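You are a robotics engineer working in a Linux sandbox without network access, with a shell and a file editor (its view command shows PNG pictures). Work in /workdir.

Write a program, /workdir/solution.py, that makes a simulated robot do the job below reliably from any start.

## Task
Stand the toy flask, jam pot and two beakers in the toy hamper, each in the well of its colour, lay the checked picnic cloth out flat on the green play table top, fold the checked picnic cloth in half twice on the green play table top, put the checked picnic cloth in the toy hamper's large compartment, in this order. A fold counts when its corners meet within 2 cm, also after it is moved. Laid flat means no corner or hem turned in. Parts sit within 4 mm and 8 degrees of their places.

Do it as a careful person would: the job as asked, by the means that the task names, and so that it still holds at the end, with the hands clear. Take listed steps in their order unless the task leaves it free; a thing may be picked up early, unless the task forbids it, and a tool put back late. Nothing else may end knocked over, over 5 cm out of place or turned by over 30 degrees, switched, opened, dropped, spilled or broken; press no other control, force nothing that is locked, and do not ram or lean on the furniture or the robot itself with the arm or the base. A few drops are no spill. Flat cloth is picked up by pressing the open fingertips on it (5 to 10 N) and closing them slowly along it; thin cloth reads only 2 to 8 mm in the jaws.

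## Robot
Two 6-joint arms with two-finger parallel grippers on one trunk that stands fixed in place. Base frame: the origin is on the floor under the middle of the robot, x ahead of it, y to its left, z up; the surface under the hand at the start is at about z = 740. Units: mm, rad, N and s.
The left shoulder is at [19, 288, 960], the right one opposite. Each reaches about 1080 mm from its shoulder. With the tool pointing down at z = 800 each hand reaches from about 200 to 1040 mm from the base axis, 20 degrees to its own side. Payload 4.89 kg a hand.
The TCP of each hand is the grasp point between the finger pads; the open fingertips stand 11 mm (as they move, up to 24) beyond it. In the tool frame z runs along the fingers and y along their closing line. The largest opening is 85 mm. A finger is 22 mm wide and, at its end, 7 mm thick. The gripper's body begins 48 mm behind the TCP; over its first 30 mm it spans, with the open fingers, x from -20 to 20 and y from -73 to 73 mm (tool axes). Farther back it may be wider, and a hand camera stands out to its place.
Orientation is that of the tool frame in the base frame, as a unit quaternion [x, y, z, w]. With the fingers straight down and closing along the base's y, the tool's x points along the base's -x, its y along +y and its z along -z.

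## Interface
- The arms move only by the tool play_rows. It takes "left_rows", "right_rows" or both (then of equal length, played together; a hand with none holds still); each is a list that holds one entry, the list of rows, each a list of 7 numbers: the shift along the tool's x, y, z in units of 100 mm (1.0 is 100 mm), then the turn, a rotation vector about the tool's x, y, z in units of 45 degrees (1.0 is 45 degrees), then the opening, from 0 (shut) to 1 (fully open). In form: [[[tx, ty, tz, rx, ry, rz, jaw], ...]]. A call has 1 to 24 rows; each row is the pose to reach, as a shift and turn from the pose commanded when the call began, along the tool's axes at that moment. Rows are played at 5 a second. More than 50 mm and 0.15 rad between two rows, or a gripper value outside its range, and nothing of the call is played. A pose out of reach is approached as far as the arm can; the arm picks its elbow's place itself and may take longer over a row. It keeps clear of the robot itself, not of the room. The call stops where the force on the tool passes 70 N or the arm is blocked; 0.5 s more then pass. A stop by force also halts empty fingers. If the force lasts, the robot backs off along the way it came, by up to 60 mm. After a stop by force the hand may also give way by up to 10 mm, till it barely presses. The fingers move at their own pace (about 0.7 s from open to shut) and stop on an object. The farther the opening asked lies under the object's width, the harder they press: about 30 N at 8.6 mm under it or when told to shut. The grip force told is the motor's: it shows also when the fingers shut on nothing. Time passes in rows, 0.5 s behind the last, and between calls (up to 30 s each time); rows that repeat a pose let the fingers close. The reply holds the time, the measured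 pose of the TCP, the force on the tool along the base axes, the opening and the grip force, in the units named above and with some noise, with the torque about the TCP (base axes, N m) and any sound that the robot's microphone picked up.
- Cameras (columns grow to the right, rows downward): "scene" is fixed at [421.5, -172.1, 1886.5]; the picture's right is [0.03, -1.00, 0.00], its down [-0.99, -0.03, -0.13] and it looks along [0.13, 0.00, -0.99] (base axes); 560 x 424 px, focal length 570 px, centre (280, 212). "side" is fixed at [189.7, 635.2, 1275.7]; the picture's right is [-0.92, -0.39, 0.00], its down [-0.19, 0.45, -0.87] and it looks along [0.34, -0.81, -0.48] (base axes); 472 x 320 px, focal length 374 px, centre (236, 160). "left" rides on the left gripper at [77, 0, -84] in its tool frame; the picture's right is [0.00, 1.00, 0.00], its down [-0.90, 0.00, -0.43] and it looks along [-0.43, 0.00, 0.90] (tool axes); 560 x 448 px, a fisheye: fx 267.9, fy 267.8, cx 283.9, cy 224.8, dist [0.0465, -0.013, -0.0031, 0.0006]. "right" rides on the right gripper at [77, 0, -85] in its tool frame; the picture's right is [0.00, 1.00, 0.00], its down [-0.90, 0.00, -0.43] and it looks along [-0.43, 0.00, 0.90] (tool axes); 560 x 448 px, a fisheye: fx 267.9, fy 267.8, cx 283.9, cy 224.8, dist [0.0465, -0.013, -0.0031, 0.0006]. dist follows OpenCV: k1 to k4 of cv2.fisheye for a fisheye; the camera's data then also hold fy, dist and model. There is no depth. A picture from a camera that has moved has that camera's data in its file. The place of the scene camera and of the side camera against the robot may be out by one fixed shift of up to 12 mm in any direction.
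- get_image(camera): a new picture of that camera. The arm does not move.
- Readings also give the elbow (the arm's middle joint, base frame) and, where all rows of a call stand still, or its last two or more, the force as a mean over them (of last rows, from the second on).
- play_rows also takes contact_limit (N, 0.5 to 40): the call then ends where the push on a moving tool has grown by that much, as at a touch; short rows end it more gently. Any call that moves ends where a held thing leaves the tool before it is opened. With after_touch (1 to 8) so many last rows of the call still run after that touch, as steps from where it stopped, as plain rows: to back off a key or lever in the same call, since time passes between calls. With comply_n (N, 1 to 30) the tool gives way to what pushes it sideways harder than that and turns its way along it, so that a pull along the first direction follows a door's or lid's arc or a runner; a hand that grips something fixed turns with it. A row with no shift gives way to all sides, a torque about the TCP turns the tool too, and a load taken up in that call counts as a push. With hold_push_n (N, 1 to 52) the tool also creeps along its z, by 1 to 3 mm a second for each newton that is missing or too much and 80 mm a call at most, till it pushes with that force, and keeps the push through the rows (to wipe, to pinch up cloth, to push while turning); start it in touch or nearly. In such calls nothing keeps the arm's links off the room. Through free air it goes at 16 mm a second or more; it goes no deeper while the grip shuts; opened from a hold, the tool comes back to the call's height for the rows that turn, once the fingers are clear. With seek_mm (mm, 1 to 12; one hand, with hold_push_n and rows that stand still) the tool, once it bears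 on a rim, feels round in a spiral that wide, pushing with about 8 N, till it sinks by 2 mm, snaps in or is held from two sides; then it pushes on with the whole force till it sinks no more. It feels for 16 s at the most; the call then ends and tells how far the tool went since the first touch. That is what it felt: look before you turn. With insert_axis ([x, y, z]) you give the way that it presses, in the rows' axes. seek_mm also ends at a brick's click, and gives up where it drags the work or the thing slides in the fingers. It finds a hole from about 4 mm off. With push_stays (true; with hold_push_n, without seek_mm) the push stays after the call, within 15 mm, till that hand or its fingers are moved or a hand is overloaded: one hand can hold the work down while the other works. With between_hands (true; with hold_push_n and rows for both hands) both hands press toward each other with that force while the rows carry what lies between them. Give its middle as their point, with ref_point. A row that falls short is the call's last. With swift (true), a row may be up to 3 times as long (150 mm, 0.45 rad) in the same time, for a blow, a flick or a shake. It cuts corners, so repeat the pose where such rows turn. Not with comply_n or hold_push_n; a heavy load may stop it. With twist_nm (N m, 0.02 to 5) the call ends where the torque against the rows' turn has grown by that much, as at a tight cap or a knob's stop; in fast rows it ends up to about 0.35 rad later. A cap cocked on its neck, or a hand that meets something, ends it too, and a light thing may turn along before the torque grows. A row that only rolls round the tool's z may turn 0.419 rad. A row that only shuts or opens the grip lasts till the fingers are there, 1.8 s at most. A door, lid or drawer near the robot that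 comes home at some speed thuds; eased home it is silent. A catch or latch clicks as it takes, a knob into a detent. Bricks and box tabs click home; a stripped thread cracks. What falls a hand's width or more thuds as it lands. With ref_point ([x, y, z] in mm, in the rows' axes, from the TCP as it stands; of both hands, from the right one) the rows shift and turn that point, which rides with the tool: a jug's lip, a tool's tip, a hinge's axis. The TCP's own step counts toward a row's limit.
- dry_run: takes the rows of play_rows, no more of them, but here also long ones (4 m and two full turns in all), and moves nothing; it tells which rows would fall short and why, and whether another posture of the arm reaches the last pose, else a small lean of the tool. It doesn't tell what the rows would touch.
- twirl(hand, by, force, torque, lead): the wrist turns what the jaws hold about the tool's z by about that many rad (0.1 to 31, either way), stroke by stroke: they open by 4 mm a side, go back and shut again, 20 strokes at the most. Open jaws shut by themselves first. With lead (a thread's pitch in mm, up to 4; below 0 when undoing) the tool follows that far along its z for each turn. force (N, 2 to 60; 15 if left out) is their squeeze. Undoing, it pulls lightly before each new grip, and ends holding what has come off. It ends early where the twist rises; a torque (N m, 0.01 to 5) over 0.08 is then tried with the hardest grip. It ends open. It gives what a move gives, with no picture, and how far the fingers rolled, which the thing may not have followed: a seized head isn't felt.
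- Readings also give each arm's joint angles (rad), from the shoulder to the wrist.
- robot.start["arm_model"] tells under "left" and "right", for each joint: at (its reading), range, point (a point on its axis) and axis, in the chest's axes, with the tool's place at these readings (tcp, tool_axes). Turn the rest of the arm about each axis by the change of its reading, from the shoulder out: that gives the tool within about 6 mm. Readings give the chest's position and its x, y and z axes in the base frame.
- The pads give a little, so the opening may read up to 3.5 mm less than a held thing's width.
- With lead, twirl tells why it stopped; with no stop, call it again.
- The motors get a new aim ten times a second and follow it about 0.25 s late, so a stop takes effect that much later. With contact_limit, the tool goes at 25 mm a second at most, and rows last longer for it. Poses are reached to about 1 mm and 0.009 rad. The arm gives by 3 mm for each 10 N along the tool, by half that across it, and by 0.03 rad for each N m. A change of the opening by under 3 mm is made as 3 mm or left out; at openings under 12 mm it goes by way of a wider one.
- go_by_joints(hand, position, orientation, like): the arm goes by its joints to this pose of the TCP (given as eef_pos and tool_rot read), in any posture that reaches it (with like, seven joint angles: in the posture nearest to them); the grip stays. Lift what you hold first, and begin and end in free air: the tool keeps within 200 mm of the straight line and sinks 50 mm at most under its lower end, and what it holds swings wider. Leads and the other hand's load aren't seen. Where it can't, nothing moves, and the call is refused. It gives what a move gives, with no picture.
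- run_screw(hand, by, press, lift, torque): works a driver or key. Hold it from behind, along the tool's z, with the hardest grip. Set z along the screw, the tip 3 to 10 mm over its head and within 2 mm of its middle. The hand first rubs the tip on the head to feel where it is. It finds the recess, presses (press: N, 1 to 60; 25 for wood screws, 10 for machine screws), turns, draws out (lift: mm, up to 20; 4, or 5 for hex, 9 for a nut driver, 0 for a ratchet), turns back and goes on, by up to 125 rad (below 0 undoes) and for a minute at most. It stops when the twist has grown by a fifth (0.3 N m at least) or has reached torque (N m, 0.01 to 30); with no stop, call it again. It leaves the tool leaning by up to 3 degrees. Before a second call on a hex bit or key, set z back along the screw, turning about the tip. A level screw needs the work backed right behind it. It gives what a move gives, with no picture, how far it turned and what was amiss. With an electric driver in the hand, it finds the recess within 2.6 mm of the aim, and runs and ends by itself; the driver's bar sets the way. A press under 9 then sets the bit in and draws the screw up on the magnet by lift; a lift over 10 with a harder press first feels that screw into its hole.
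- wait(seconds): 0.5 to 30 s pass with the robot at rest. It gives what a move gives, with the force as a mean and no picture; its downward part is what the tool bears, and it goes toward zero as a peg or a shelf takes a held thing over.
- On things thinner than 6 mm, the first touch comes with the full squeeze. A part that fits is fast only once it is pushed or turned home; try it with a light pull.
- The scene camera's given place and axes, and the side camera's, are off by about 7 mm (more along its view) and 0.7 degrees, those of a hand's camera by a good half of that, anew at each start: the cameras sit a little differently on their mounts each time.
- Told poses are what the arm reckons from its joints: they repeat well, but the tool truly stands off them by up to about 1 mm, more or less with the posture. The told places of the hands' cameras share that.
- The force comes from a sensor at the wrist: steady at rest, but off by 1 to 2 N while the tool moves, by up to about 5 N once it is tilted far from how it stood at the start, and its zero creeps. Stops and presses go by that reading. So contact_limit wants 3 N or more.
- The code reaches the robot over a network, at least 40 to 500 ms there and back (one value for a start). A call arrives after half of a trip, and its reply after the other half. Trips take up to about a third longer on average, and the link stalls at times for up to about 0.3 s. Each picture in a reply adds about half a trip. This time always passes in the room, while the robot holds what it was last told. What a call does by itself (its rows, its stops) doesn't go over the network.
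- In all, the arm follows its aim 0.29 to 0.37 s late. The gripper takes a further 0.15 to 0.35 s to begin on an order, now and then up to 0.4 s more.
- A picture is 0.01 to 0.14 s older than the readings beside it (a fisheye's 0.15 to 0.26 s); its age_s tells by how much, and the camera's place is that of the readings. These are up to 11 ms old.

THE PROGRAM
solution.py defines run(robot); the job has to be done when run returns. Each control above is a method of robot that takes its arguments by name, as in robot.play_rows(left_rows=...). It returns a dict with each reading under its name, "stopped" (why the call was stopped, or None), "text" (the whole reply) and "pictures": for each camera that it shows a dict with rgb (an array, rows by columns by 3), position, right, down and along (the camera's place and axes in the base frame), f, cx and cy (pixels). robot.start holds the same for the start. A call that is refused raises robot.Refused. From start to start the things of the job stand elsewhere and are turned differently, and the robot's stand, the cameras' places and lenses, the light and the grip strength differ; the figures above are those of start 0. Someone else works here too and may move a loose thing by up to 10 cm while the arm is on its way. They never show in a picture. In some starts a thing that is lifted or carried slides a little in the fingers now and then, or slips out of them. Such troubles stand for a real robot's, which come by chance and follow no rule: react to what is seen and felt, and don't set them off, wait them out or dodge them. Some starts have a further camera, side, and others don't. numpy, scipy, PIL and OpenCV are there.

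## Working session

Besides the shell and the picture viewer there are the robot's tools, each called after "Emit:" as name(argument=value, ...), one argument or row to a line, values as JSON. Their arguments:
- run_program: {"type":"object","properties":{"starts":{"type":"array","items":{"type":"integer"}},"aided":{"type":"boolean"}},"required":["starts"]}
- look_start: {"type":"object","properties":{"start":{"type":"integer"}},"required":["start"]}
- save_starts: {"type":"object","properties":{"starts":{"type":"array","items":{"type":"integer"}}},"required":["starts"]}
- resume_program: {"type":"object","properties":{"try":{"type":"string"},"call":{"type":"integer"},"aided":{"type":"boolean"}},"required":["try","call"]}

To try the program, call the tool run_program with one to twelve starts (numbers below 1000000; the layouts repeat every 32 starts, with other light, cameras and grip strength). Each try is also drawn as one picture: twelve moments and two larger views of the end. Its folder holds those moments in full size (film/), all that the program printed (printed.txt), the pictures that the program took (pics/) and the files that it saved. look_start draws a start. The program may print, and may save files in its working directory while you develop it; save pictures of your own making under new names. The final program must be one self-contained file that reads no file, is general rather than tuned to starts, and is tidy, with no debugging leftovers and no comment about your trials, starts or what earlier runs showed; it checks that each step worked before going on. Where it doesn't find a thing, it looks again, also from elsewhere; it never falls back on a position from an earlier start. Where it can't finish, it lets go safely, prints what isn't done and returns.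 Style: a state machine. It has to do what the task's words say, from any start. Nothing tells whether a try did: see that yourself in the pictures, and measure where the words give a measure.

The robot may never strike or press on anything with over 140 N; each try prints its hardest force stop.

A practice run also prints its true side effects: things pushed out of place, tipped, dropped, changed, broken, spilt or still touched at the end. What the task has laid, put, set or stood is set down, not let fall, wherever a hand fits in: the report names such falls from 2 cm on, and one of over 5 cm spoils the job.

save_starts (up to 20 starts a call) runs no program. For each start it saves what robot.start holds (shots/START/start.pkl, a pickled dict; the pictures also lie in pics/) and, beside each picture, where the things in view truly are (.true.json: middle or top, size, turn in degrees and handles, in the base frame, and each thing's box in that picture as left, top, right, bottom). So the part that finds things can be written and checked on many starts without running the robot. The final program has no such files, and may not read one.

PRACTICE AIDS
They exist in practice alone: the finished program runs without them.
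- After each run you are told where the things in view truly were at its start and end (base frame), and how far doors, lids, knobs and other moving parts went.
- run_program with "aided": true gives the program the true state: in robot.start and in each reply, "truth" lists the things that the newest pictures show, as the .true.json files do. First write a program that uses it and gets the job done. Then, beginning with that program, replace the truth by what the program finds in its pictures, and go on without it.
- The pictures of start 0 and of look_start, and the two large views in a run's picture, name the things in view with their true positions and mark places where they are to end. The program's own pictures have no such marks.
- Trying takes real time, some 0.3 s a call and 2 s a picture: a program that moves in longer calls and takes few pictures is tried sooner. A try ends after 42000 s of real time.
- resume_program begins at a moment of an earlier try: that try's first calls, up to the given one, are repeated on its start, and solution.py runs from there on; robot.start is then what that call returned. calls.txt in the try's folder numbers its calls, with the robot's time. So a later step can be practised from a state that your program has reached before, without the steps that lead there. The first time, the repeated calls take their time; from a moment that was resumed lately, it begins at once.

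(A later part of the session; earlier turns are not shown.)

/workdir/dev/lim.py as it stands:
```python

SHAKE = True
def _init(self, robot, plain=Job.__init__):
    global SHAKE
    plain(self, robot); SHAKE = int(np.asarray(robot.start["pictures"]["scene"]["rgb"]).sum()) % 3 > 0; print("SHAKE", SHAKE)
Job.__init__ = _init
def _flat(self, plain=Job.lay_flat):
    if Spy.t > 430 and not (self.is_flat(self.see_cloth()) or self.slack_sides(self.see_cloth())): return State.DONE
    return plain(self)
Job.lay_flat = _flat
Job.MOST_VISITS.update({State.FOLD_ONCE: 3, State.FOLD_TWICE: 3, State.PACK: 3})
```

View /workdir/dev/m2.png

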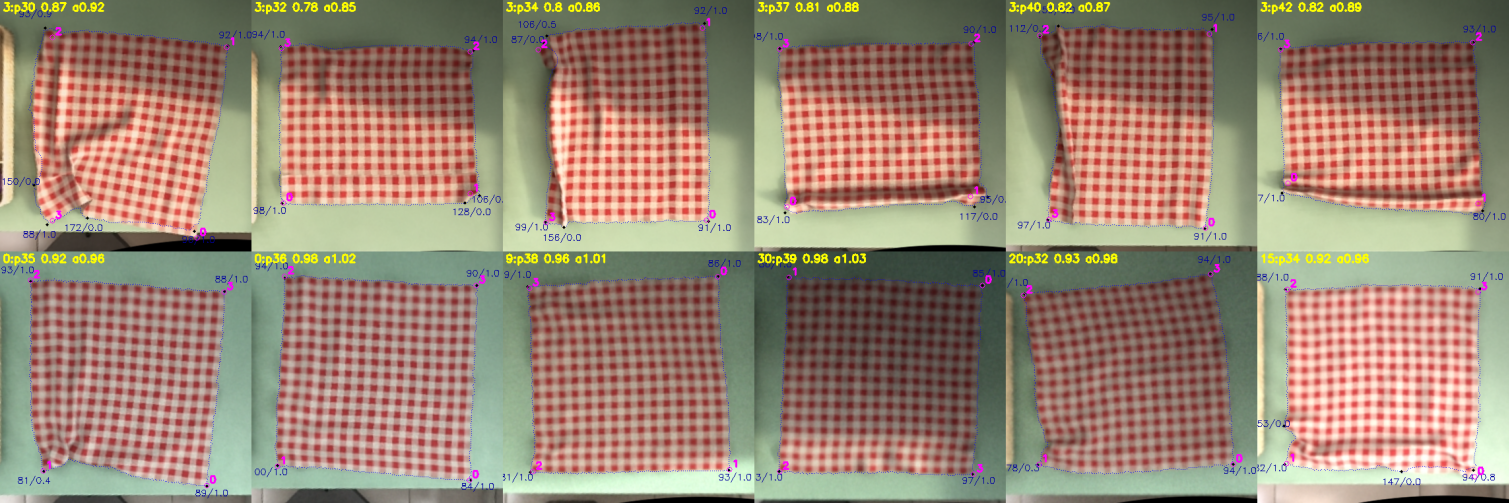

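View /workdir/dev/m.png

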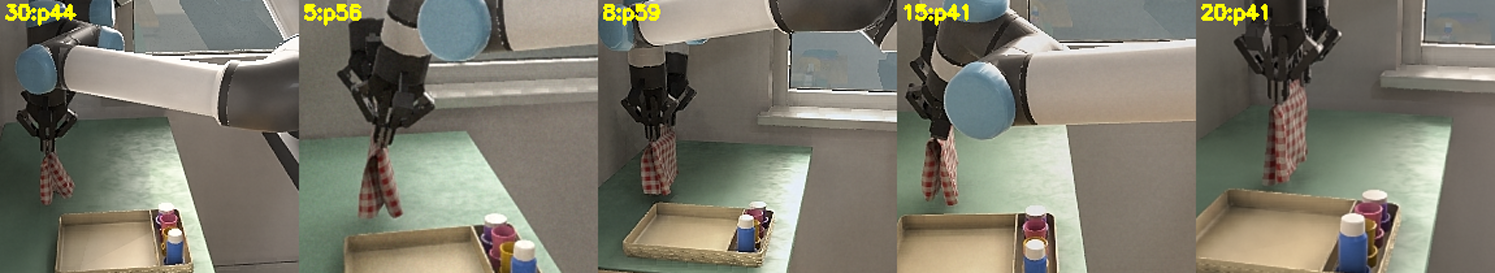

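```bash
cd /workdir; wc -l dev/p*.py dev/hook.py dev/lim.py; cat dev/b.sh; cat dev/p1_base.py
```

```text
  292 dev/p1_base.py
  121 dev/p2_vision.py
  177 dev/p3_toys.py
  145 dev/p4_cloth.py
  251 dev/p5_plan.py
  656 dev/p6_job.py
   44 dev/hook.py
   11 dev/lim.py
 1697 total
cd /workdir/dev; cat p1_base.py p2_vision.py p3_toys.py p4_cloth.py p5_plan.py p6_job.py $1 hook.py > ../solution.py; python3 -m py_compile ../solution.py
"""Packs the toy hamper: four toys into their wells, then the picnic cloth, laid flat and folded twice.

The cloth is always handled in one way: a ridge is pinched up, lifted till the cloth hangs, and drawn down a
slope so that the cloth settles behind it. Held at two neighbouring corners it comes down flat; held on its
middle line it comes down folded in half.

Lengths are in mm and angles in rad. Hands are aimed by their tip, the point between the ends of the shut fingers.
"""
from collections import Counter, namedtuple
from contextlib import suppress
from enum import Enum
from functools import cached_property
from itertools import combinations, permutations, product

import cv2
import numpy as np
from scipy.optimize import least_squares
from scipy.spatial.transform import Rotation

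LEFT, RIGHT = HANDS = ("left", "right")
SIDE = {LEFT: 1.0, RIGHT: -1.0}
UP = np.array([0.0, 0.0, 1.0])
LEVEL_AXES = np.eye(3)[:2]

# The robot
TIP = 24.0
FULL_OPENING = 85.0
FINGER_HALF_WIDTH = 11.0
ARM_BASE = {LEFT: np.array([60.0, 420.0, 960.0]), RIGHT: np.array([60.0, -420.0, 960.0])}
UPPER_ARM, FOREARM, WRIST_LINK, WRIST_OFFSET, WRIST_TO_TIP = 425.0, 392.0, 100.0, 134.0, 266.0
SHORTEST_STRETCH, LONGEST_STRETCH = 200.0, 810.0
WIDEST_ROLL = 2.9
CHEST_FRONT_X = 160.0
CAMERA_MOUNT = np.array([77.0, 0.0, -84.0 - TIP])

# The table, which stands in a corner of the room
TABLE_Z = 740.0
TABLE_HALF = np.array([245.0, 405.0])
GAP_TO_BACK_WALL, GAP_TO_SIDE_WALL, GAP_TO_SILL, SILL_Z = 10.0, 30.0, -10.0, 855.0
TRAVEL_Z = TABLE_Z + 105

# The hamper, in its own frame
HAMPER_HALF = np.array([130.0, 100.0])
HAMPER_FLOOR_Z, WELL_RIM_Z, HAMPER_RIM_Z = TABLE_Z + 4, TABLE_Z + 18, TABLE_Z + 30
WELL_ROW_X, WELL_RADIUS = -97.0, 18.5
COMPARTMENT, COMPARTMENT_HALF = np.array([31.0, 0.0]), np.array([94.0, 96.0])
HAMPER_WALLS = [((x, 0), (2, 100)) for x in (-128, -65, 128)] + [((0, y), (130, 2)) for y in (-98, 98)]

# The cloth
CLOTH_SIDE, CHECK_PERIOD = 290.0, 20.0


class Trouble(Exception):
    """A step did not go as planned; the state machine looks again and goes on from what it sees."""


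# ---------------------------------------------------------------------------------------- geometry

def norm(v):
    return np.sqrt(np.sum(np.square(v), axis=-1))


def unit(v):
    v = np.asarray(v, float)
    return v / np.maximum(norm(v), 1e-9)[..., None]


def at(point, z):
    """The point, or the points, put at height z."""
    x, y = np.moveaxis(np.asarray(point, float)[..., :2], -1, 0)
    return np.stack(np.broadcast_arrays(x, y, z), axis=-1)


def heading(angle):
    return np.stack([np.cos(angle), np.sin(angle)], axis=-1)


def bearing(v):
    return np.arctan2(v[..., 1], v[..., 0])


def left_of(v):
    return np.stack([-v[..., 1], v[..., 0]], axis=-1)


def wrap(angle):
    return (angle + np.pi) % (2 * np.pi) - np.pi


def ramp(value, low, high):
    return np.clip((value - low) / (high - low), 0.0, 1.0)


def turn(vector):
    """The matrix, or the matrices, of the rotation vector."""
    vector = np.array(vector, float)
    return Rotation.from_rotvec(vector.reshape(-1, 3)).as_matrix().reshape(vector.shape + (3,))


def spaced(polygon, spacing, measured=None):
    """Points at even steps round the polygon; the steps may be measured on another picture of it."""
    measured = polygon if measured is None else measured
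    lengths = np.concatenate([[0.0], np.cumsum(norm(np.roll(measured, -1, axis=0) - measured))])
    steps = np.arange(0.0, lengths[-1], spacing)
    return np.column_stack([np.interp(steps, lengths, [*column, column[0]]) for column in np.transpose(polygon)])


def side_middles(polygon):
    return (polygon + np.roll(polygon, -1, axis=0)) / 2


class Frame(namedtuple("Frame", "origin yaw")):
    """Level axes with x along the heading yaw and y to the left of it."""

    def world(self, local):
        local, ahead = np.asarray(local, float), heading(self.yaw)
        return self.origin + local[..., :1] * ahead + local[..., 1:2] * left_of(ahead)

    def local(self, world):
        offset, ahead = np.asarray(world, float)[..., :2] - self.origin, heading(self.yaw)
        return np.stack([offset @ ahead, offset @ left_of(ahead)], axis=-1)

    def beyond(self, half, world):
        """How far the points lie outside the rectangle of that half size; below zero inside it."""
        return np.max(np.abs(self.local(world)) - half, axis=-1)


def rotated(v, angle):
    return Frame(np.zeros(2), angle).world(v)


# ---------------------------------------------------------------------------------------- the arms

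class Pose:
    """A hand's pose and opening, or an array of them.

    With no lean the fingers point down and close across the heading yaw. The lean is a level vector: the way
    that the fingers are swung and the angle of that swing.
    """

    def __init__(self, tip, yaw, lean=(0.0, 0.0), opening=FULL_OPENING):
        columns = [*np.moveaxis(np.asarray(tip, float), -1, 0), yaw, *np.moveaxis(np.asarray(lean), -1, 0), opening]
        self.numbers = np.stack(np.broadcast_arrays(*columns), axis=-1)
        self.tip, self.yaw, self.lean, self.opening = self.split(self.numbers)

    @staticmethod
    def split(numbers):
        return numbers[..., :3], numbers[..., 3], numbers[..., 4:6], numbers[..., 6]

    def __getitem__(self, index):
        return Pose(*self.split(self.numbers[index]))

    def but(self, **changes):
        return Pose(**{"tip": self.tip, "yaw": self.yaw, "lean": self.lean, "opening": self.opening, **changes})

    def shifted(self, shift):
        return self.but(tip=self.tip + shift)

    @cached_property
    def rot(self):
        ahead = heading(self.yaw)
        upright = np.stack([at(-ahead, 0.0), at(left_of(ahead), 0.0), at(0 * ahead, -1.0)], axis=-1)
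        return turn(at(-left_of(self.lean), 0.0)) @ upright


PARKED = {LEFT: Pose((500, 440, 980), -0.6), RIGHT: Pose((520, -370, 1000), 0.3)}


def path_through(poses, stations, step):
    """Row by row, the poses by hand that lead straight from each station to the next."""
    rows = {hand: [] for hand in poses}
    for station in stations:
        goals = {hand: station.get(hand, pose) for hand, pose in poses.items()}
        shift, swing, lean, _ = Pose.split(np.array([goals[hand].numbers - poses[hand].numbers for hand in poses]))
        count = int(np.ceil(max(1.0, *(norm(shift) / step), *((np.abs(swing) + norm(lean)) / 0.13))))
        for hand, goal in goals.items():
            rows[hand].append(np.linspace(poses[hand].but(opening=goal.opening).numbers, goal.numbers, count + 1)[1:])
        poses = goals
    return {hand: Pose(*Pose.split(np.vstack(rows[hand]))) for hand in poses}


class Posture:
    """Where an arm's links are when its hand has a given pose, as a chain of balls."""

    # Finger balls: distance behind the tip, offset when shut, and offset for each mm of opening
    FINGERS = ((14, 3, 0.5), (58, 22, 0.35), (87, 42, 0.12))
    RADII = np.array([13, 13, 18, 18, 23, 23, 24, 25, 40, 42, 46, 52, 50, 52, 50, 56, 48, 46, 50, 66, 90, 80, 80], float)
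    FINGERTIPS, HAND_AND_WRIST = 2, 16

    def __init__(self, hand, pose):
        base, tip = ARM_BASE[hand], pose.tip
        across, closing, along = np.moveaxis(pose.rot, -1, 0)
        centre = tip - WRIST_TO_TIP * along
        distance = np.maximum(norm((centre - base)[..., :2]), WRIST_OFFSET + 1)
        angle = bearing(centre - base) + SIDE[hand] * np.arcsin(WRIST_OFFSET / distance)
        out, inward = at(heading(angle), 0.0), at(-SIDE[hand] * left_of(heading(angle)), 0.0)

        def raised(line):
            return unit(UP * np.sum(line * out, axis=-1, keepdims=True) - out * line[..., 2:])

        link = raised(along)
        second = centre - WRIST_LINK * link
        first = second - WRIST_OFFSET * inward
        stretch, line = norm(first - base), unit(first - base)
        reach = np.minimum((UPPER_ARM ** 2 - FOREARM ** 2 + stretch ** 2) / (2 * stretch), UPPER_ARM)[..., None]
        elbow = base + reach * line + np.sqrt(UPPER_ARM ** 2 - reach ** 2) * raised(line)
        roll = np.arctan2(np.sum(link * closing, axis=-1), -np.sum(link * across, axis=-1))
        roll = angle - pose.yaw + wrap(roll - angle + pose.yaw)
        self.slack = np.min([stretch - SHORTEST_STRETCH, LONGEST_STRETCH - stretch, 100 * (WIDEST_ROLL - np.abs(roll)),
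                             300 * (0.92 - np.abs(np.sum(along * inward, axis=-1)))], axis=0)
        self.balls = np.stack([
            *(tip - back * along + way * (shut + gain * pose.opening[..., None]) * closing
              for back, shut, gain in self.FINGERS for way in (1, -1)),
            tip + pose.rot @ CAMERA_MOUNT, tip + 50 * across - 138 * along,
            *(tip - back * along for back in (112, 160, 210)),
            centre, (centre + second) / 2, second, (first + second) / 2, first,
            *(first + (elbow - first) * part for part in (0.25, 0.5, 0.75, 1.0)),
            *(elbow + WRIST_OFFSET * inward + (base - elbow) * part for part in (0.0, 0.25, 0.5)),
        ], axis=-2)


def gap_between(balls, others):
    """The room between two arms."""
    distances = norm(balls[..., :, None, :] - others[..., None, :, :])
    return np.min(distances - Posture.RADII[:, None] - Posture.RADII, axis=(-2, -1))


class Arms:
    """The robot's controls in terms of poses in the base frame."""

    ROWS_IN_A_CALL = 24

    def __init__(self, robot):
        self.robot = robot
        self.readings = dict(robot.start)
        self.asked = {hand: min(self.width(hand), FULL_OPENING) for hand in HANDS}
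        self.mount_error = np.zeros(6)

    def rot(self, hand):
        return Rotation.from_quat(self.readings[hand + "_tool_rot"]).as_matrix()

    def tcp(self, hand):
        return np.array(self.readings[hand + "_eef_pos"], float)

    def width(self, hand):
        return float(self.readings[hand + "_width"])

    def pose(self, hand):
        rot, joints = self.rot(hand), self.readings[hand + "_joint angles"]
        lean = unit(rot[:2, 2]) * np.arccos(np.clip(-rot[2, 2], -1, 1))
        yaw, rough_yaw = bearing(-turn(at(left_of(lean), 0.0)) @ rot[:, 0]), SIDE[hand] * (joints[-1] - joints[0])
        return Pose(self.tcp(hand) + TIP * rot[:, 2], rough_yaw + wrap(yaw - rough_yaw), lean, self.asked[hand])

    def poses(self, hands=HANDS):
        return {hand: self.pose(hand) for hand in hands}

    def look(self, camera=RIGHT):
        picture = self.robot.get_image(camera=camera)["pictures"][camera]
        return View(picture, self.mount_error if camera == RIGHT else np.zeros(6))

    def move(self, *stations, step=42.0, hold=0, **options):
        """Goes through the stations, each a Pose by hand, and stays for so many rows; tells of a touch."""
        poses = self.poses([hand for hand in HANDS if any(hand in station for station in stations)])
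        path = path_through(poses, [*stations, *[{}] * hold], step)
        for first in range(0, len(next(iter(path.values())).tip), self.ROWS_IN_A_CALL):
            if self.play({hand: rows[first:first + self.ROWS_IN_A_CALL] for hand, rows in path.items()}, options):
                return True
        return False

    def play(self, path, options):
        try:
            reply = self.robot.play_rows(**{hand + "_rows": [self.rows(hand, path[hand])] for hand in path}, **options)
        except self.robot.Refused as refusal:
            raise Trouble(f"a move was refused: {refusal}") from refusal
        self.readings.update(reply)
        self.asked.update({hand: float(rows.opening[-1]) for hand, rows in path.items()})
        why = reply["stopped"]
        if why and "contact_limit" in options and "as was asked" in why:
            return True
        if why:
            raise Trouble(why)
        for hand, rows in path.items():
            off = norm(self.pose(hand).tip - rows.tip[-1]) + 150 * np.linalg.norm(self.rot(hand) - rows.rot[-1])
            if off > 14 and "hold_push_n" not in options:
                raise Trouble(f"the {hand} hand fell short of its pose")
        return False

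    def rows(self, hand, poses):
        rot = self.rot(hand)
        shifts = (poses.tip - TIP * poses.rot[..., 2] - self.tcp(hand)) @ rot
        turns = Rotation.from_matrix(rot.T @ poses.rot).as_rotvec()
        return np.column_stack([shifts / 100, turns / (np.pi / 4), poses.opening / FULL_OPENING]).round(5).tolist()
```

```bash
cd /workdir; cat dev/p5_plan.py; cat dev/hook.py dev/lim.py
```

```text
# ---------------------------------------------------------------------------------------- planning

Site = namedtuple("Site", "point outward cost")
Grip = namedtuple("Grip", "pose outward cost")
Plan = namedtuple("Plan", "grips carry lay swing goal cost")


class Room:
    """What the arms have to keep clear of, and poses and ways that do so."""

    SPARE = 4.0
    LEANS = np.arange(-0.8, 0.81, 0.1)

    def __init__(self, table, hamper):
        self.table, self.hamper = table, hamper
        self.loose, self.stood = {}, []

    def in_well(self, toy):
        return Sighting(toy, at(self.hamper.world(toy.well), HAMPER_FLOOR_Z + toy.height / 2), UP)

    def slack(self, hand, pose):
        """How far the arm is, in this pose, from its limits and from anything in the room."""
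        posture = Posture(hand, pose)
        balls, index = posture.balls, np.arange(len(Posture.RADII))
        (x, y), z = np.moveaxis(self.table.local(balls), -1, 0), balls[..., 2]
        gaps = [TABLE_HALF[0] + GAP_TO_BACK_WALL - x,
                TABLE_HALF[1] + y + np.where(z - Posture.RADII > SILL_Z, GAP_TO_SIDE_WALL, GAP_TO_SILL),
                np.where(index < Posture.FINGERTIPS, np.inf, z - TABLE_Z),
                np.where(index < Posture.HAND_AND_WRIST, balls[..., 0] - CHEST_FRONT_X, np.inf)]
        local = self.hamper.local(balls)
        blocks = [(norm(np.maximum(np.abs(local - middle) - half, 0)), HAMPER_RIM_Z) for middle, half in HAMPER_WALLS]
        for thing in [*self.loose.values(), *map(self.in_well, self.stood)]:
            toy = thing.toy
            radius, rise = (toy.radius, toy.height / 2) if thing.upright else (toy.height / 2, toy.radius)
            blocks.append((np.maximum(norm((balls - thing.middle)[..., :2]) - radius, 0), thing.middle[2] + rise))
        gaps += [np.hypot(beside, np.maximum(z - top, 0)) for beside, top in blocks]
        return np.minimum(posture.slack, np.min(np.min(gaps, axis=0) - Posture.RADII, axis=-1))

    def reaching(self, hand, pose):
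        """The pose, leaned no more than it takes to reach it and clear the walls."""
        if self.slack(hand, pose) >= 2 * self.SPARE:
            return pose
        leaned = pose.but(lean=pose.lean + self.extra_leans(hand, pose.tip))
        return leaned[np.argmax(np.minimum(self.slack(hand, leaned), 2 * self.SPARE))]

    def extra_leans(self, hand, point):
        away = bearing(point - ARM_BASE[hand])
        ways = heading(np.array([away, self.table.yaw - np.pi / 4, self.table.yaw - np.pi / 2, away + np.pi]))
        return (np.arange(0.0, 1.21, 0.1)[:, None, None] * ways).reshape(-1, 2)

    def viewpoint(self, target, distance, yaw=0.1, aslant=0.1):
        """A pose from which the right hand's camera sees the target."""
        poses = Pose(target, yaw, self.extra_leans(RIGHT, target))
        poses = poses.shifted(-poses.rot @ (distance * unit([-aslant, 0.0, 1.0]) + CAMERA_MOUNT))
        return poses[np.argmax(np.minimum(self.slack(RIGHT, poses), 2 * self.SPARE))]

    def is_clear(self, poses, stations):
        """Whether the way through the stations is free; arms that start in a tight spot may not go deeper."""
        path = path_through(poses, [{}, *stations], 25.0)
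        gap = gap_between(*(Posture(hand, path[hand]).balls for hand in HANDS)) - self.SPARE
        slacks = [gap, *(self.slack(hand, path[hand]) for hand in HANDS)]
        return all(slack.min() >= min(0.0, slack[0] - 2) for slack in slacks)

    def way(self, poses, goals, height):
        """Stations that take the hands up, across at the height and down to their goals without meeting."""
        park = {hand: {hand: PARKED[hand].but(opening=poses[hand].opening)} for hand in HANDS}
        single = {hand: {hand: goals[hand]} if hand in goals else {} for hand in HANDS}
        for legs in ([goals], [single[RIGHT], single[LEFT]], [single[LEFT], single[RIGHT]],
                     [park[LEFT], single[RIGHT], single[LEFT]], [park[RIGHT], single[LEFT], single[RIGHT]],
                     [{**park[LEFT], **park[RIGHT]}, goals]):
            now, stations = dict(poses), []
            for leg in filter(None, legs):
                for part in (0.0, 0.5, 1.0):
                    between = {hand: Pose(*Pose.split(now[hand].numbers * (1 - part) + goal.numbers * part))
                               for hand, goal in leg.items()}
                    stations.append({hand: self.reaching(hand, pose.shifted(UP * max(height - pose.tip[2], 0)))
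                                     for hand, pose in between.items()})
                stations.append(leg)
                now.update(leg)
            if self.is_clear(poses, stations):
                return stations
        return None

    def level_poses(self, hand, point, yaw, opening):
        """Poses whose level jaws touch down at the point, and a cost for each: endless where it isn't free."""
        leans = self.LEANS[:, None] * heading(yaw)
        ahead, rise = 8 * unit(leans) * ramp(norm(leans), 0.0, 0.2)[:, None], FINGER_HALF_WIDTH * np.sin(norm(leans))
        poses = Pose(point + at(ahead, rise), yaw, leans, opening)
        return poses, np.where(self.slack(hand, poses) >= self.SPARE, norm(leans) + norm(leans) ** 2, np.inf)

    def side_by_side(self, choices):
        """The cheapest poses, out of each hand's choices, that keep clear of each other, and their cost."""
        costs = sum(np.ix_(*(cost for _, cost in choices.values())))
        if len(choices) == 2 and np.isfinite(costs.min()):
            one, other = (Posture(hand, poses).balls for hand, (poses, _) in choices.items())
            costs = np.where(gap_between(one[:, None], other) >= 4 * self.SPARE, costs, np.inf)
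        best = np.unravel_index(costs.argmin(), costs.shape)
        return {hand: poses[index] for (hand, (poses, _)), index in zip(choices.items(), best)}, costs.min()

    def grips(self, sites, opening):
        """The ways for the hands to pinch, each at one of its sites, cheapest first."""
        choices = {hand: [] for hand in sites}
        for hand in sites:
            for site, flip in product(sites[hand], (-0.5, 0.5)):
                away = bearing(site.point - ARM_BASE[hand])
                yaw = away + wrap(site.outward + flip * np.pi - away)
                poses, costs = self.level_poses(hand, site.point, yaw, opening)
                if np.isfinite(costs.min()) and self.table.beyond(TABLE_HALF, site.point) < -18:
                    choices[hand].append((site, (poses, costs + site.cost + 0.02 * abs(yaw - away))))
        ways = []
        for chosen in product(*choices.values()):
            poses, cost = self.side_by_side({hand: choice for hand, (_, choice) in zip(sites, chosen)})
            if np.isfinite(cost):
                ways.append({hand: Grip(poses[hand], site.outward, cost / len(sites))
                             for hand, (site, _) in zip(sites, chosen)})
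        return sorted(ways, key=lambda way: sum(grip.cost for grip in way.values()))

    def places(self, hold, tips):
        """Frames, each with a cost, in which the cloth fits on the table and the tips reach, now and next time."""
        origins = Map(self.table, TABLE_HALF, 12.0).points[..., :2].reshape(-1, 1, 2)
        border, places = np.vstack([spaced(np.array(hold.footprint), 30.0), hold.footprint]), []
        for yaw in self.table.yaw + np.radians(np.arange(-180, 180, 15)):
            points = origins + rotated(border, yaw)
            crowding = np.maximum(self.table.beyond(TABLE_HALF - 30, points), -self.hamper.beyond(HAMPER_HALF + 45, points))
            cost = (np.maximum(crowding.max(axis=1), 0) / 24) ** 3 + 0.25 * abs(wrap(yaw - hold.lead))
            cost += norm(points.mean(axis=1) - HANDY_PLACE) / 500
            cost += 2 * ramp(norm(origins + rotated(hold.next_grips, yaw) - ARM_BASE[LEFT][:2]).min(axis=1), 930, 1030)
            for (hand, tip), back in product(tips.items(), (0, hold.slope[0][0])):
                spots = origins[:, 0] + rotated(tip - (back, 0), yaw)
                distance, (x, y) = norm(spots - ARM_BASE[hand][:2]), self.table.local(spots).T
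                cost += 0.3 * ramp(distance, 950, 1090) if back else ramp(distance, 900, 1050)
                cost[(distance > (1090 if back else 1040)) | (x > TABLE_HALF[0] - 45) | (y < 70 - TABLE_HALF[1])] = np.inf
            for _ in range(3):
                best = cost.argmin()
                places.append((cost[best], Frame(origins[best, 0], yaw)))
                cost[norm(origins[:, 0] - origins[best]) < 20] = np.inf
        return [place for place in places if place[0] < 6]

    def carrying(self, grips, start, goal, hold):
        """The plan that takes the pinched cloth from the start frame to the goal frame, or None."""
        swing, slope = wrap(goal.yaw - start.yaw), hold.slope
        floor, (run, top) = floor_under(goal.origin, self.hamper), slope[0]
        spots = {hand: start.local(grip.pose.tip) for hand, grip in grips.items()}
        wide = {hand: hold.widened(spot) for hand, spot in spots.items()}
        choices = {}
        for hand, grip in grips.items():
            yaw = grip.pose.yaw + swing
            poses = Pose(at(goal.world(wide[hand]), floor + slope[-1][1] + FINGER_HALF_WIDTH * np.sin(np.abs(self.LEANS))),
                         yaw, self.LEANS[:, None] * heading(yaw), 0.0)
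            cost = 0.5 * norm(poses.lean) + 0.6 * norm(poses.lean - rotated(grip.pose.lean, swing))
            opened = poses.but(opening=44.0).shifted(at(hold.stroke * heading(grip.outward + swing), 0))
            choices[hand] = poses, np.where(np.minimum(self.slack(hand, poses), self.slack(hand, opened)) >= 1, cost, np.inf)
        ends, cost = self.side_by_side(choices)
        if np.isinf(cost):
            return None
        carry = []
        for part in np.linspace(0, 1, 5):
            frame = Frame(start.origin + (goal.world((-run, 0)) - start.origin) * part, start.yaw + swing * part)
            carry.append({hand: self.reaching(hand, Pose(
                at(frame.world(spots[hand]), floor + top), grip.pose.yaw + swing * part,
                rotated(grip.pose.lean * (1 - part) + rotated(ends[hand].lean, -swing) * part, swing * part), 0.0))
                for hand, grip in grips.items()})
        lay = [{hand: self.reaching(hand, end.but(tip=at(goal.world(wide[hand] - (back, 0)), floor + height)))
                for hand, end in ends.items()} for back, height in slope[:-1]] + [ends]
        if not self.is_clear({**PARKED, **{hand: grip.pose for hand, grip in grips.items()}}, carry + lay):
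            return None
        return Plan(grips, carry, lay, swing, goal, cost)

    def plan(self, ways, start, places, hold):
        """The cheapest plan out of the ways to grip and the places to lay the cloth, or None."""
        tries = []
        for grips, (cost, goal) in product(ways, places):
            swing = wrap(goal.yaw - start.yaw)
            line = bearing(grips[RIGHT].pose.tip - grips[LEFT].pose.tip) + swing if len(grips) == 2 else -1.0
            rolls = [bearing(goal.origin - ARM_BASE[hand][:2]) - grip.pose.yaw - swing for hand, grip in grips.items()]
            if -2.6 < line < 0.6 and np.max(np.abs(rolls)) < np.pi:
                tries.append((cost + sum(grip.cost for grip in grips.values()) + 0.1 * abs(swing), grips, goal))
        best, failures = None, Counter()
        for cost, grips, goal in sorted(tries, key=lambda entry: entry[0]):
            if best and cost > best.cost - 0.15 or sum(failures.values()) > 160:
                break
            if failures[id(grips)] < 12 and failures[id(goal)] < 4:
                plan = self.carrying(grips, start, goal, hold)
                if plan and (not best or cost + plan.cost < best.cost):
                    best = plan._replace(cost=cost + plan.cost)
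                failures.update((id(grips), id(goal)))
        return best

    def plan_on_table(self, ways, start, hold):
        """The cheapest plan that lays the cloth on the table; a shorter slope is taken where room is short."""
        plans = []
        for share, cost in ((1.0, 0.0), (0.82, 0.5)):
            if ways and not any(plan.cost < 1.5 for plan in plans):
                shorter = hold._replace(slope=np.array(hold.slope) * (share, 1.0))
                tips = {hand: hold.widened(start.local(grip.pose.tip)) for hand, grip in ways[0].items()}
                plan = self.plan(ways, start, self.places(shorter, tips), shorter)
                plans += [plan._replace(cost=plan.cost + cost)] if plan else []
        return min(plans, key=lambda plan: plan.cost, default=None)


class Hold(namedtuple("Hold", "slope stroke footprint next_grips lead widen", defaults=((), [(0, 0)], np.pi, 0.0))):
    """How held cloth comes down, in a frame at the held corner, hem or fold with x the way that it is drawn.

    The slope lists the tips' distances back from the end and their heights. The hands move apart by widen
    before it, and outward by the stroke as they open. The lead is the heading that suits best.
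    """

    def widened(self, tip):
        return tip + (0, np.sign(tip[1]) * self.widen / 2)


INSET = 35.0
HANDY_PLACE = np.array([620.0, -100.0])
LANDING = [(30, 38), (-10, 30), (0, 6)]
CORNER_HOLD = Hold([(410, 380), *LANDING], 27, [(20, 0), (-260, 100), (-390, 0), (-260, -100)], [(-45, 0)], 2.0)
PACK_HOLD = Hold([(120, 168), (120, 104), (84, 78), (36, 40), (0, 7)], 0)


def hem_hold(span, widen, surer_side):
    """Both hands on one edge. Unless they are a side's length apart, some cloth lies beyond the less sure corner."""
    skew = np.arccos(min(CLOTH_SIDE / span, 1.0))
    beyond = 0.8 * (CLOTH_SIDE * (np.cos(skew) + np.sin(skew)) - span)
    left, right = (span / 2 + (beyond if way * surer_side < 0 else 0.0) for way in (1, -1))
    front, back = 30, 30 - CLOTH_SIDE * np.cos(skew)
    footprint = np.array([(front, -span / 2), (front, span / 2), (back, left), (back, -right)])
    return Hold([(310, 290), (300, 245), (160, 125), *LANDING], 27, footprint, side_middles(footprint), widen=widen)


def fold_hold(width):
    footprint = np.array([(5, -width / 2), (5, width / 2), (-CLOTH_SIDE / 2, width / 2), (-CLOTH_SIDE / 2, -width / 2)])
    next_grips = side_middles(footprint)[::2] if width > 0.75 * CLOTH_SIDE else footprint[:2] - (30, 0)
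    return Hold([(200, 150), (200, 124), (140, 98), (60, 48), (0, 5)], 0, footprint, next_grips)


def corner_sites(cloth, corner, hamper, lead):
    """Where to pinch with both fingertips on the cloth next to a corner: across either edge, or along the middle."""
    middle, sites = unit(corner.sides.sum(axis=0)), []
    for inward in (*(unit(middle - side * (side @ middle)) for side in corner.sides), middle):
        if inward is middle:
            spots, cost = corner.point + np.arange(INSET + 8, INSET + 24, 3)[:, None] * middle, 0.5 * ramp(corner.angle, 0.9, 1.4)
        else:
            along = unit(middle - inward * (inward @ middle))
            spots, cost = corner.point + INSET * inward + np.arange(12, 40, 3)[:, None] * along, 0.0
        for index, spot in enumerate(spots):
            if cloth.depth(spot + 26 * inward) > 7 and cloth.depth(spot - 22 * inward) > 2:
                cost += 0.12 * index + 0.4 * (1 + inward @ heading(lead))
                sites.append(Site(at(spot, floor_under(spot, hamper) + 5), bearing(-inward), cost))
                break
    return sites


import time, builtins, traceback, pickle
np.set_printoptions(precision=1, suppress=True, linewidth=250, legacy="1.25")
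class Spy:
    n = 0; t = 0; truth = {}; t0 = time.time(); shots = []
    def __init__(s, robot):
        s.r = robot; s.start = robot.start; s.Refused = robot.Refused; s.see(robot.start)
    def see(s, rep):
        Spy.t = rep.get("time_s", Spy.t)
        b = [t for t in rep.get("truth", []) if t["name"] == "toy beaker"]
        for t in rep.get("truth", []): Spy.truth[t["name"]] = t
        if b: Spy.truth["beakers"] = b
    def __getattr__(s, name):
        def call(**kw):
            rep = getattr(s.r, name)(**kw); Spy.n += 1; s.see(rep)
            extra = [l[:110] for l in rep["text"].split("\n") if l and not l.startswith(("left_", "right_", "time_s", "chest", "left joints", "right joints", "stops so far", "hardest press")) and "as was asked" not in l]
            if extra and name != "get_image": print("  !", rep.get("left_width"), rep.get("right_width"), extra)
            if name == "get_image":
                Spy.shots.append(dict(n=Spy.n, cam=kw["camera"], truth=rep.get("truth")))
            return rep
        return call
def print(*a):
    with open("log.txt", "a") as f: builtins.print(f"[{Spy.n} p{len(Spy.shots)-1} {Spy.t:.0f}s]", *a, file=f)
def TC():
    t = Spy.truth.get("checked picnic cloth")
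    return np.array(t["own_corners"]) if t else None
def TS():
    t = Spy.truth.get("checked picnic cloth")
    return " ".join("%d,%d,%d" % (c[0], c[1], c[2] - 740) for c in t["own_corners"]) + f" open {t['lies_open']} top {t['top_z']-740:.0f}" if t else ""
def TID(p):
    c = TC()
    if c is None: return "?"
    d = norm(c[:, :2] - p); return int(d.argmin()) if d.min() < 20 else "-"
def SNAP(job, tag):
    if Spy.truth:
        job.arms.look("side" if "side" in job.arms.robot.start.get("pictures", {}) else "scene"); print(" ", tag, TS())
run_plain = run
def run(robot):
    try: run_plain(Spy(robot))
    except Exception: print("CRASH", traceback.format_exc()[-900:]); builtins.print("CRASH")
    print("real", int(time.time() - Spy.t0))
    pickle.dump(dict(shots=Spy.shots, keep=KEEP), open("shots.pkl", "wb"))
KEEP = {}

SHAKE = True
def _init(self, robot, plain=Job.__init__):
    global SHAKE
    plain(self, robot); SHAKE = int(np.asarray(robot.start["pictures"]["scene"]["rgb"]).sum()) % 3 > 0; print("SHAKE", SHAKE)
Job.__init__ = _init
def _flat(self, plain=Job.lay_flat):
    if Spy.t > 430 and not (self.is_flat(self.see_cloth()) or self.slack_sides(self.see_cloth())): return State.DONE
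    return plain(self)
Job.lay_flat = _flat
Job.MOST_VISITS.update({State.FOLD_ONCE: 3, State.FOLD_TWICE: 3, State.PACK: 3})
```

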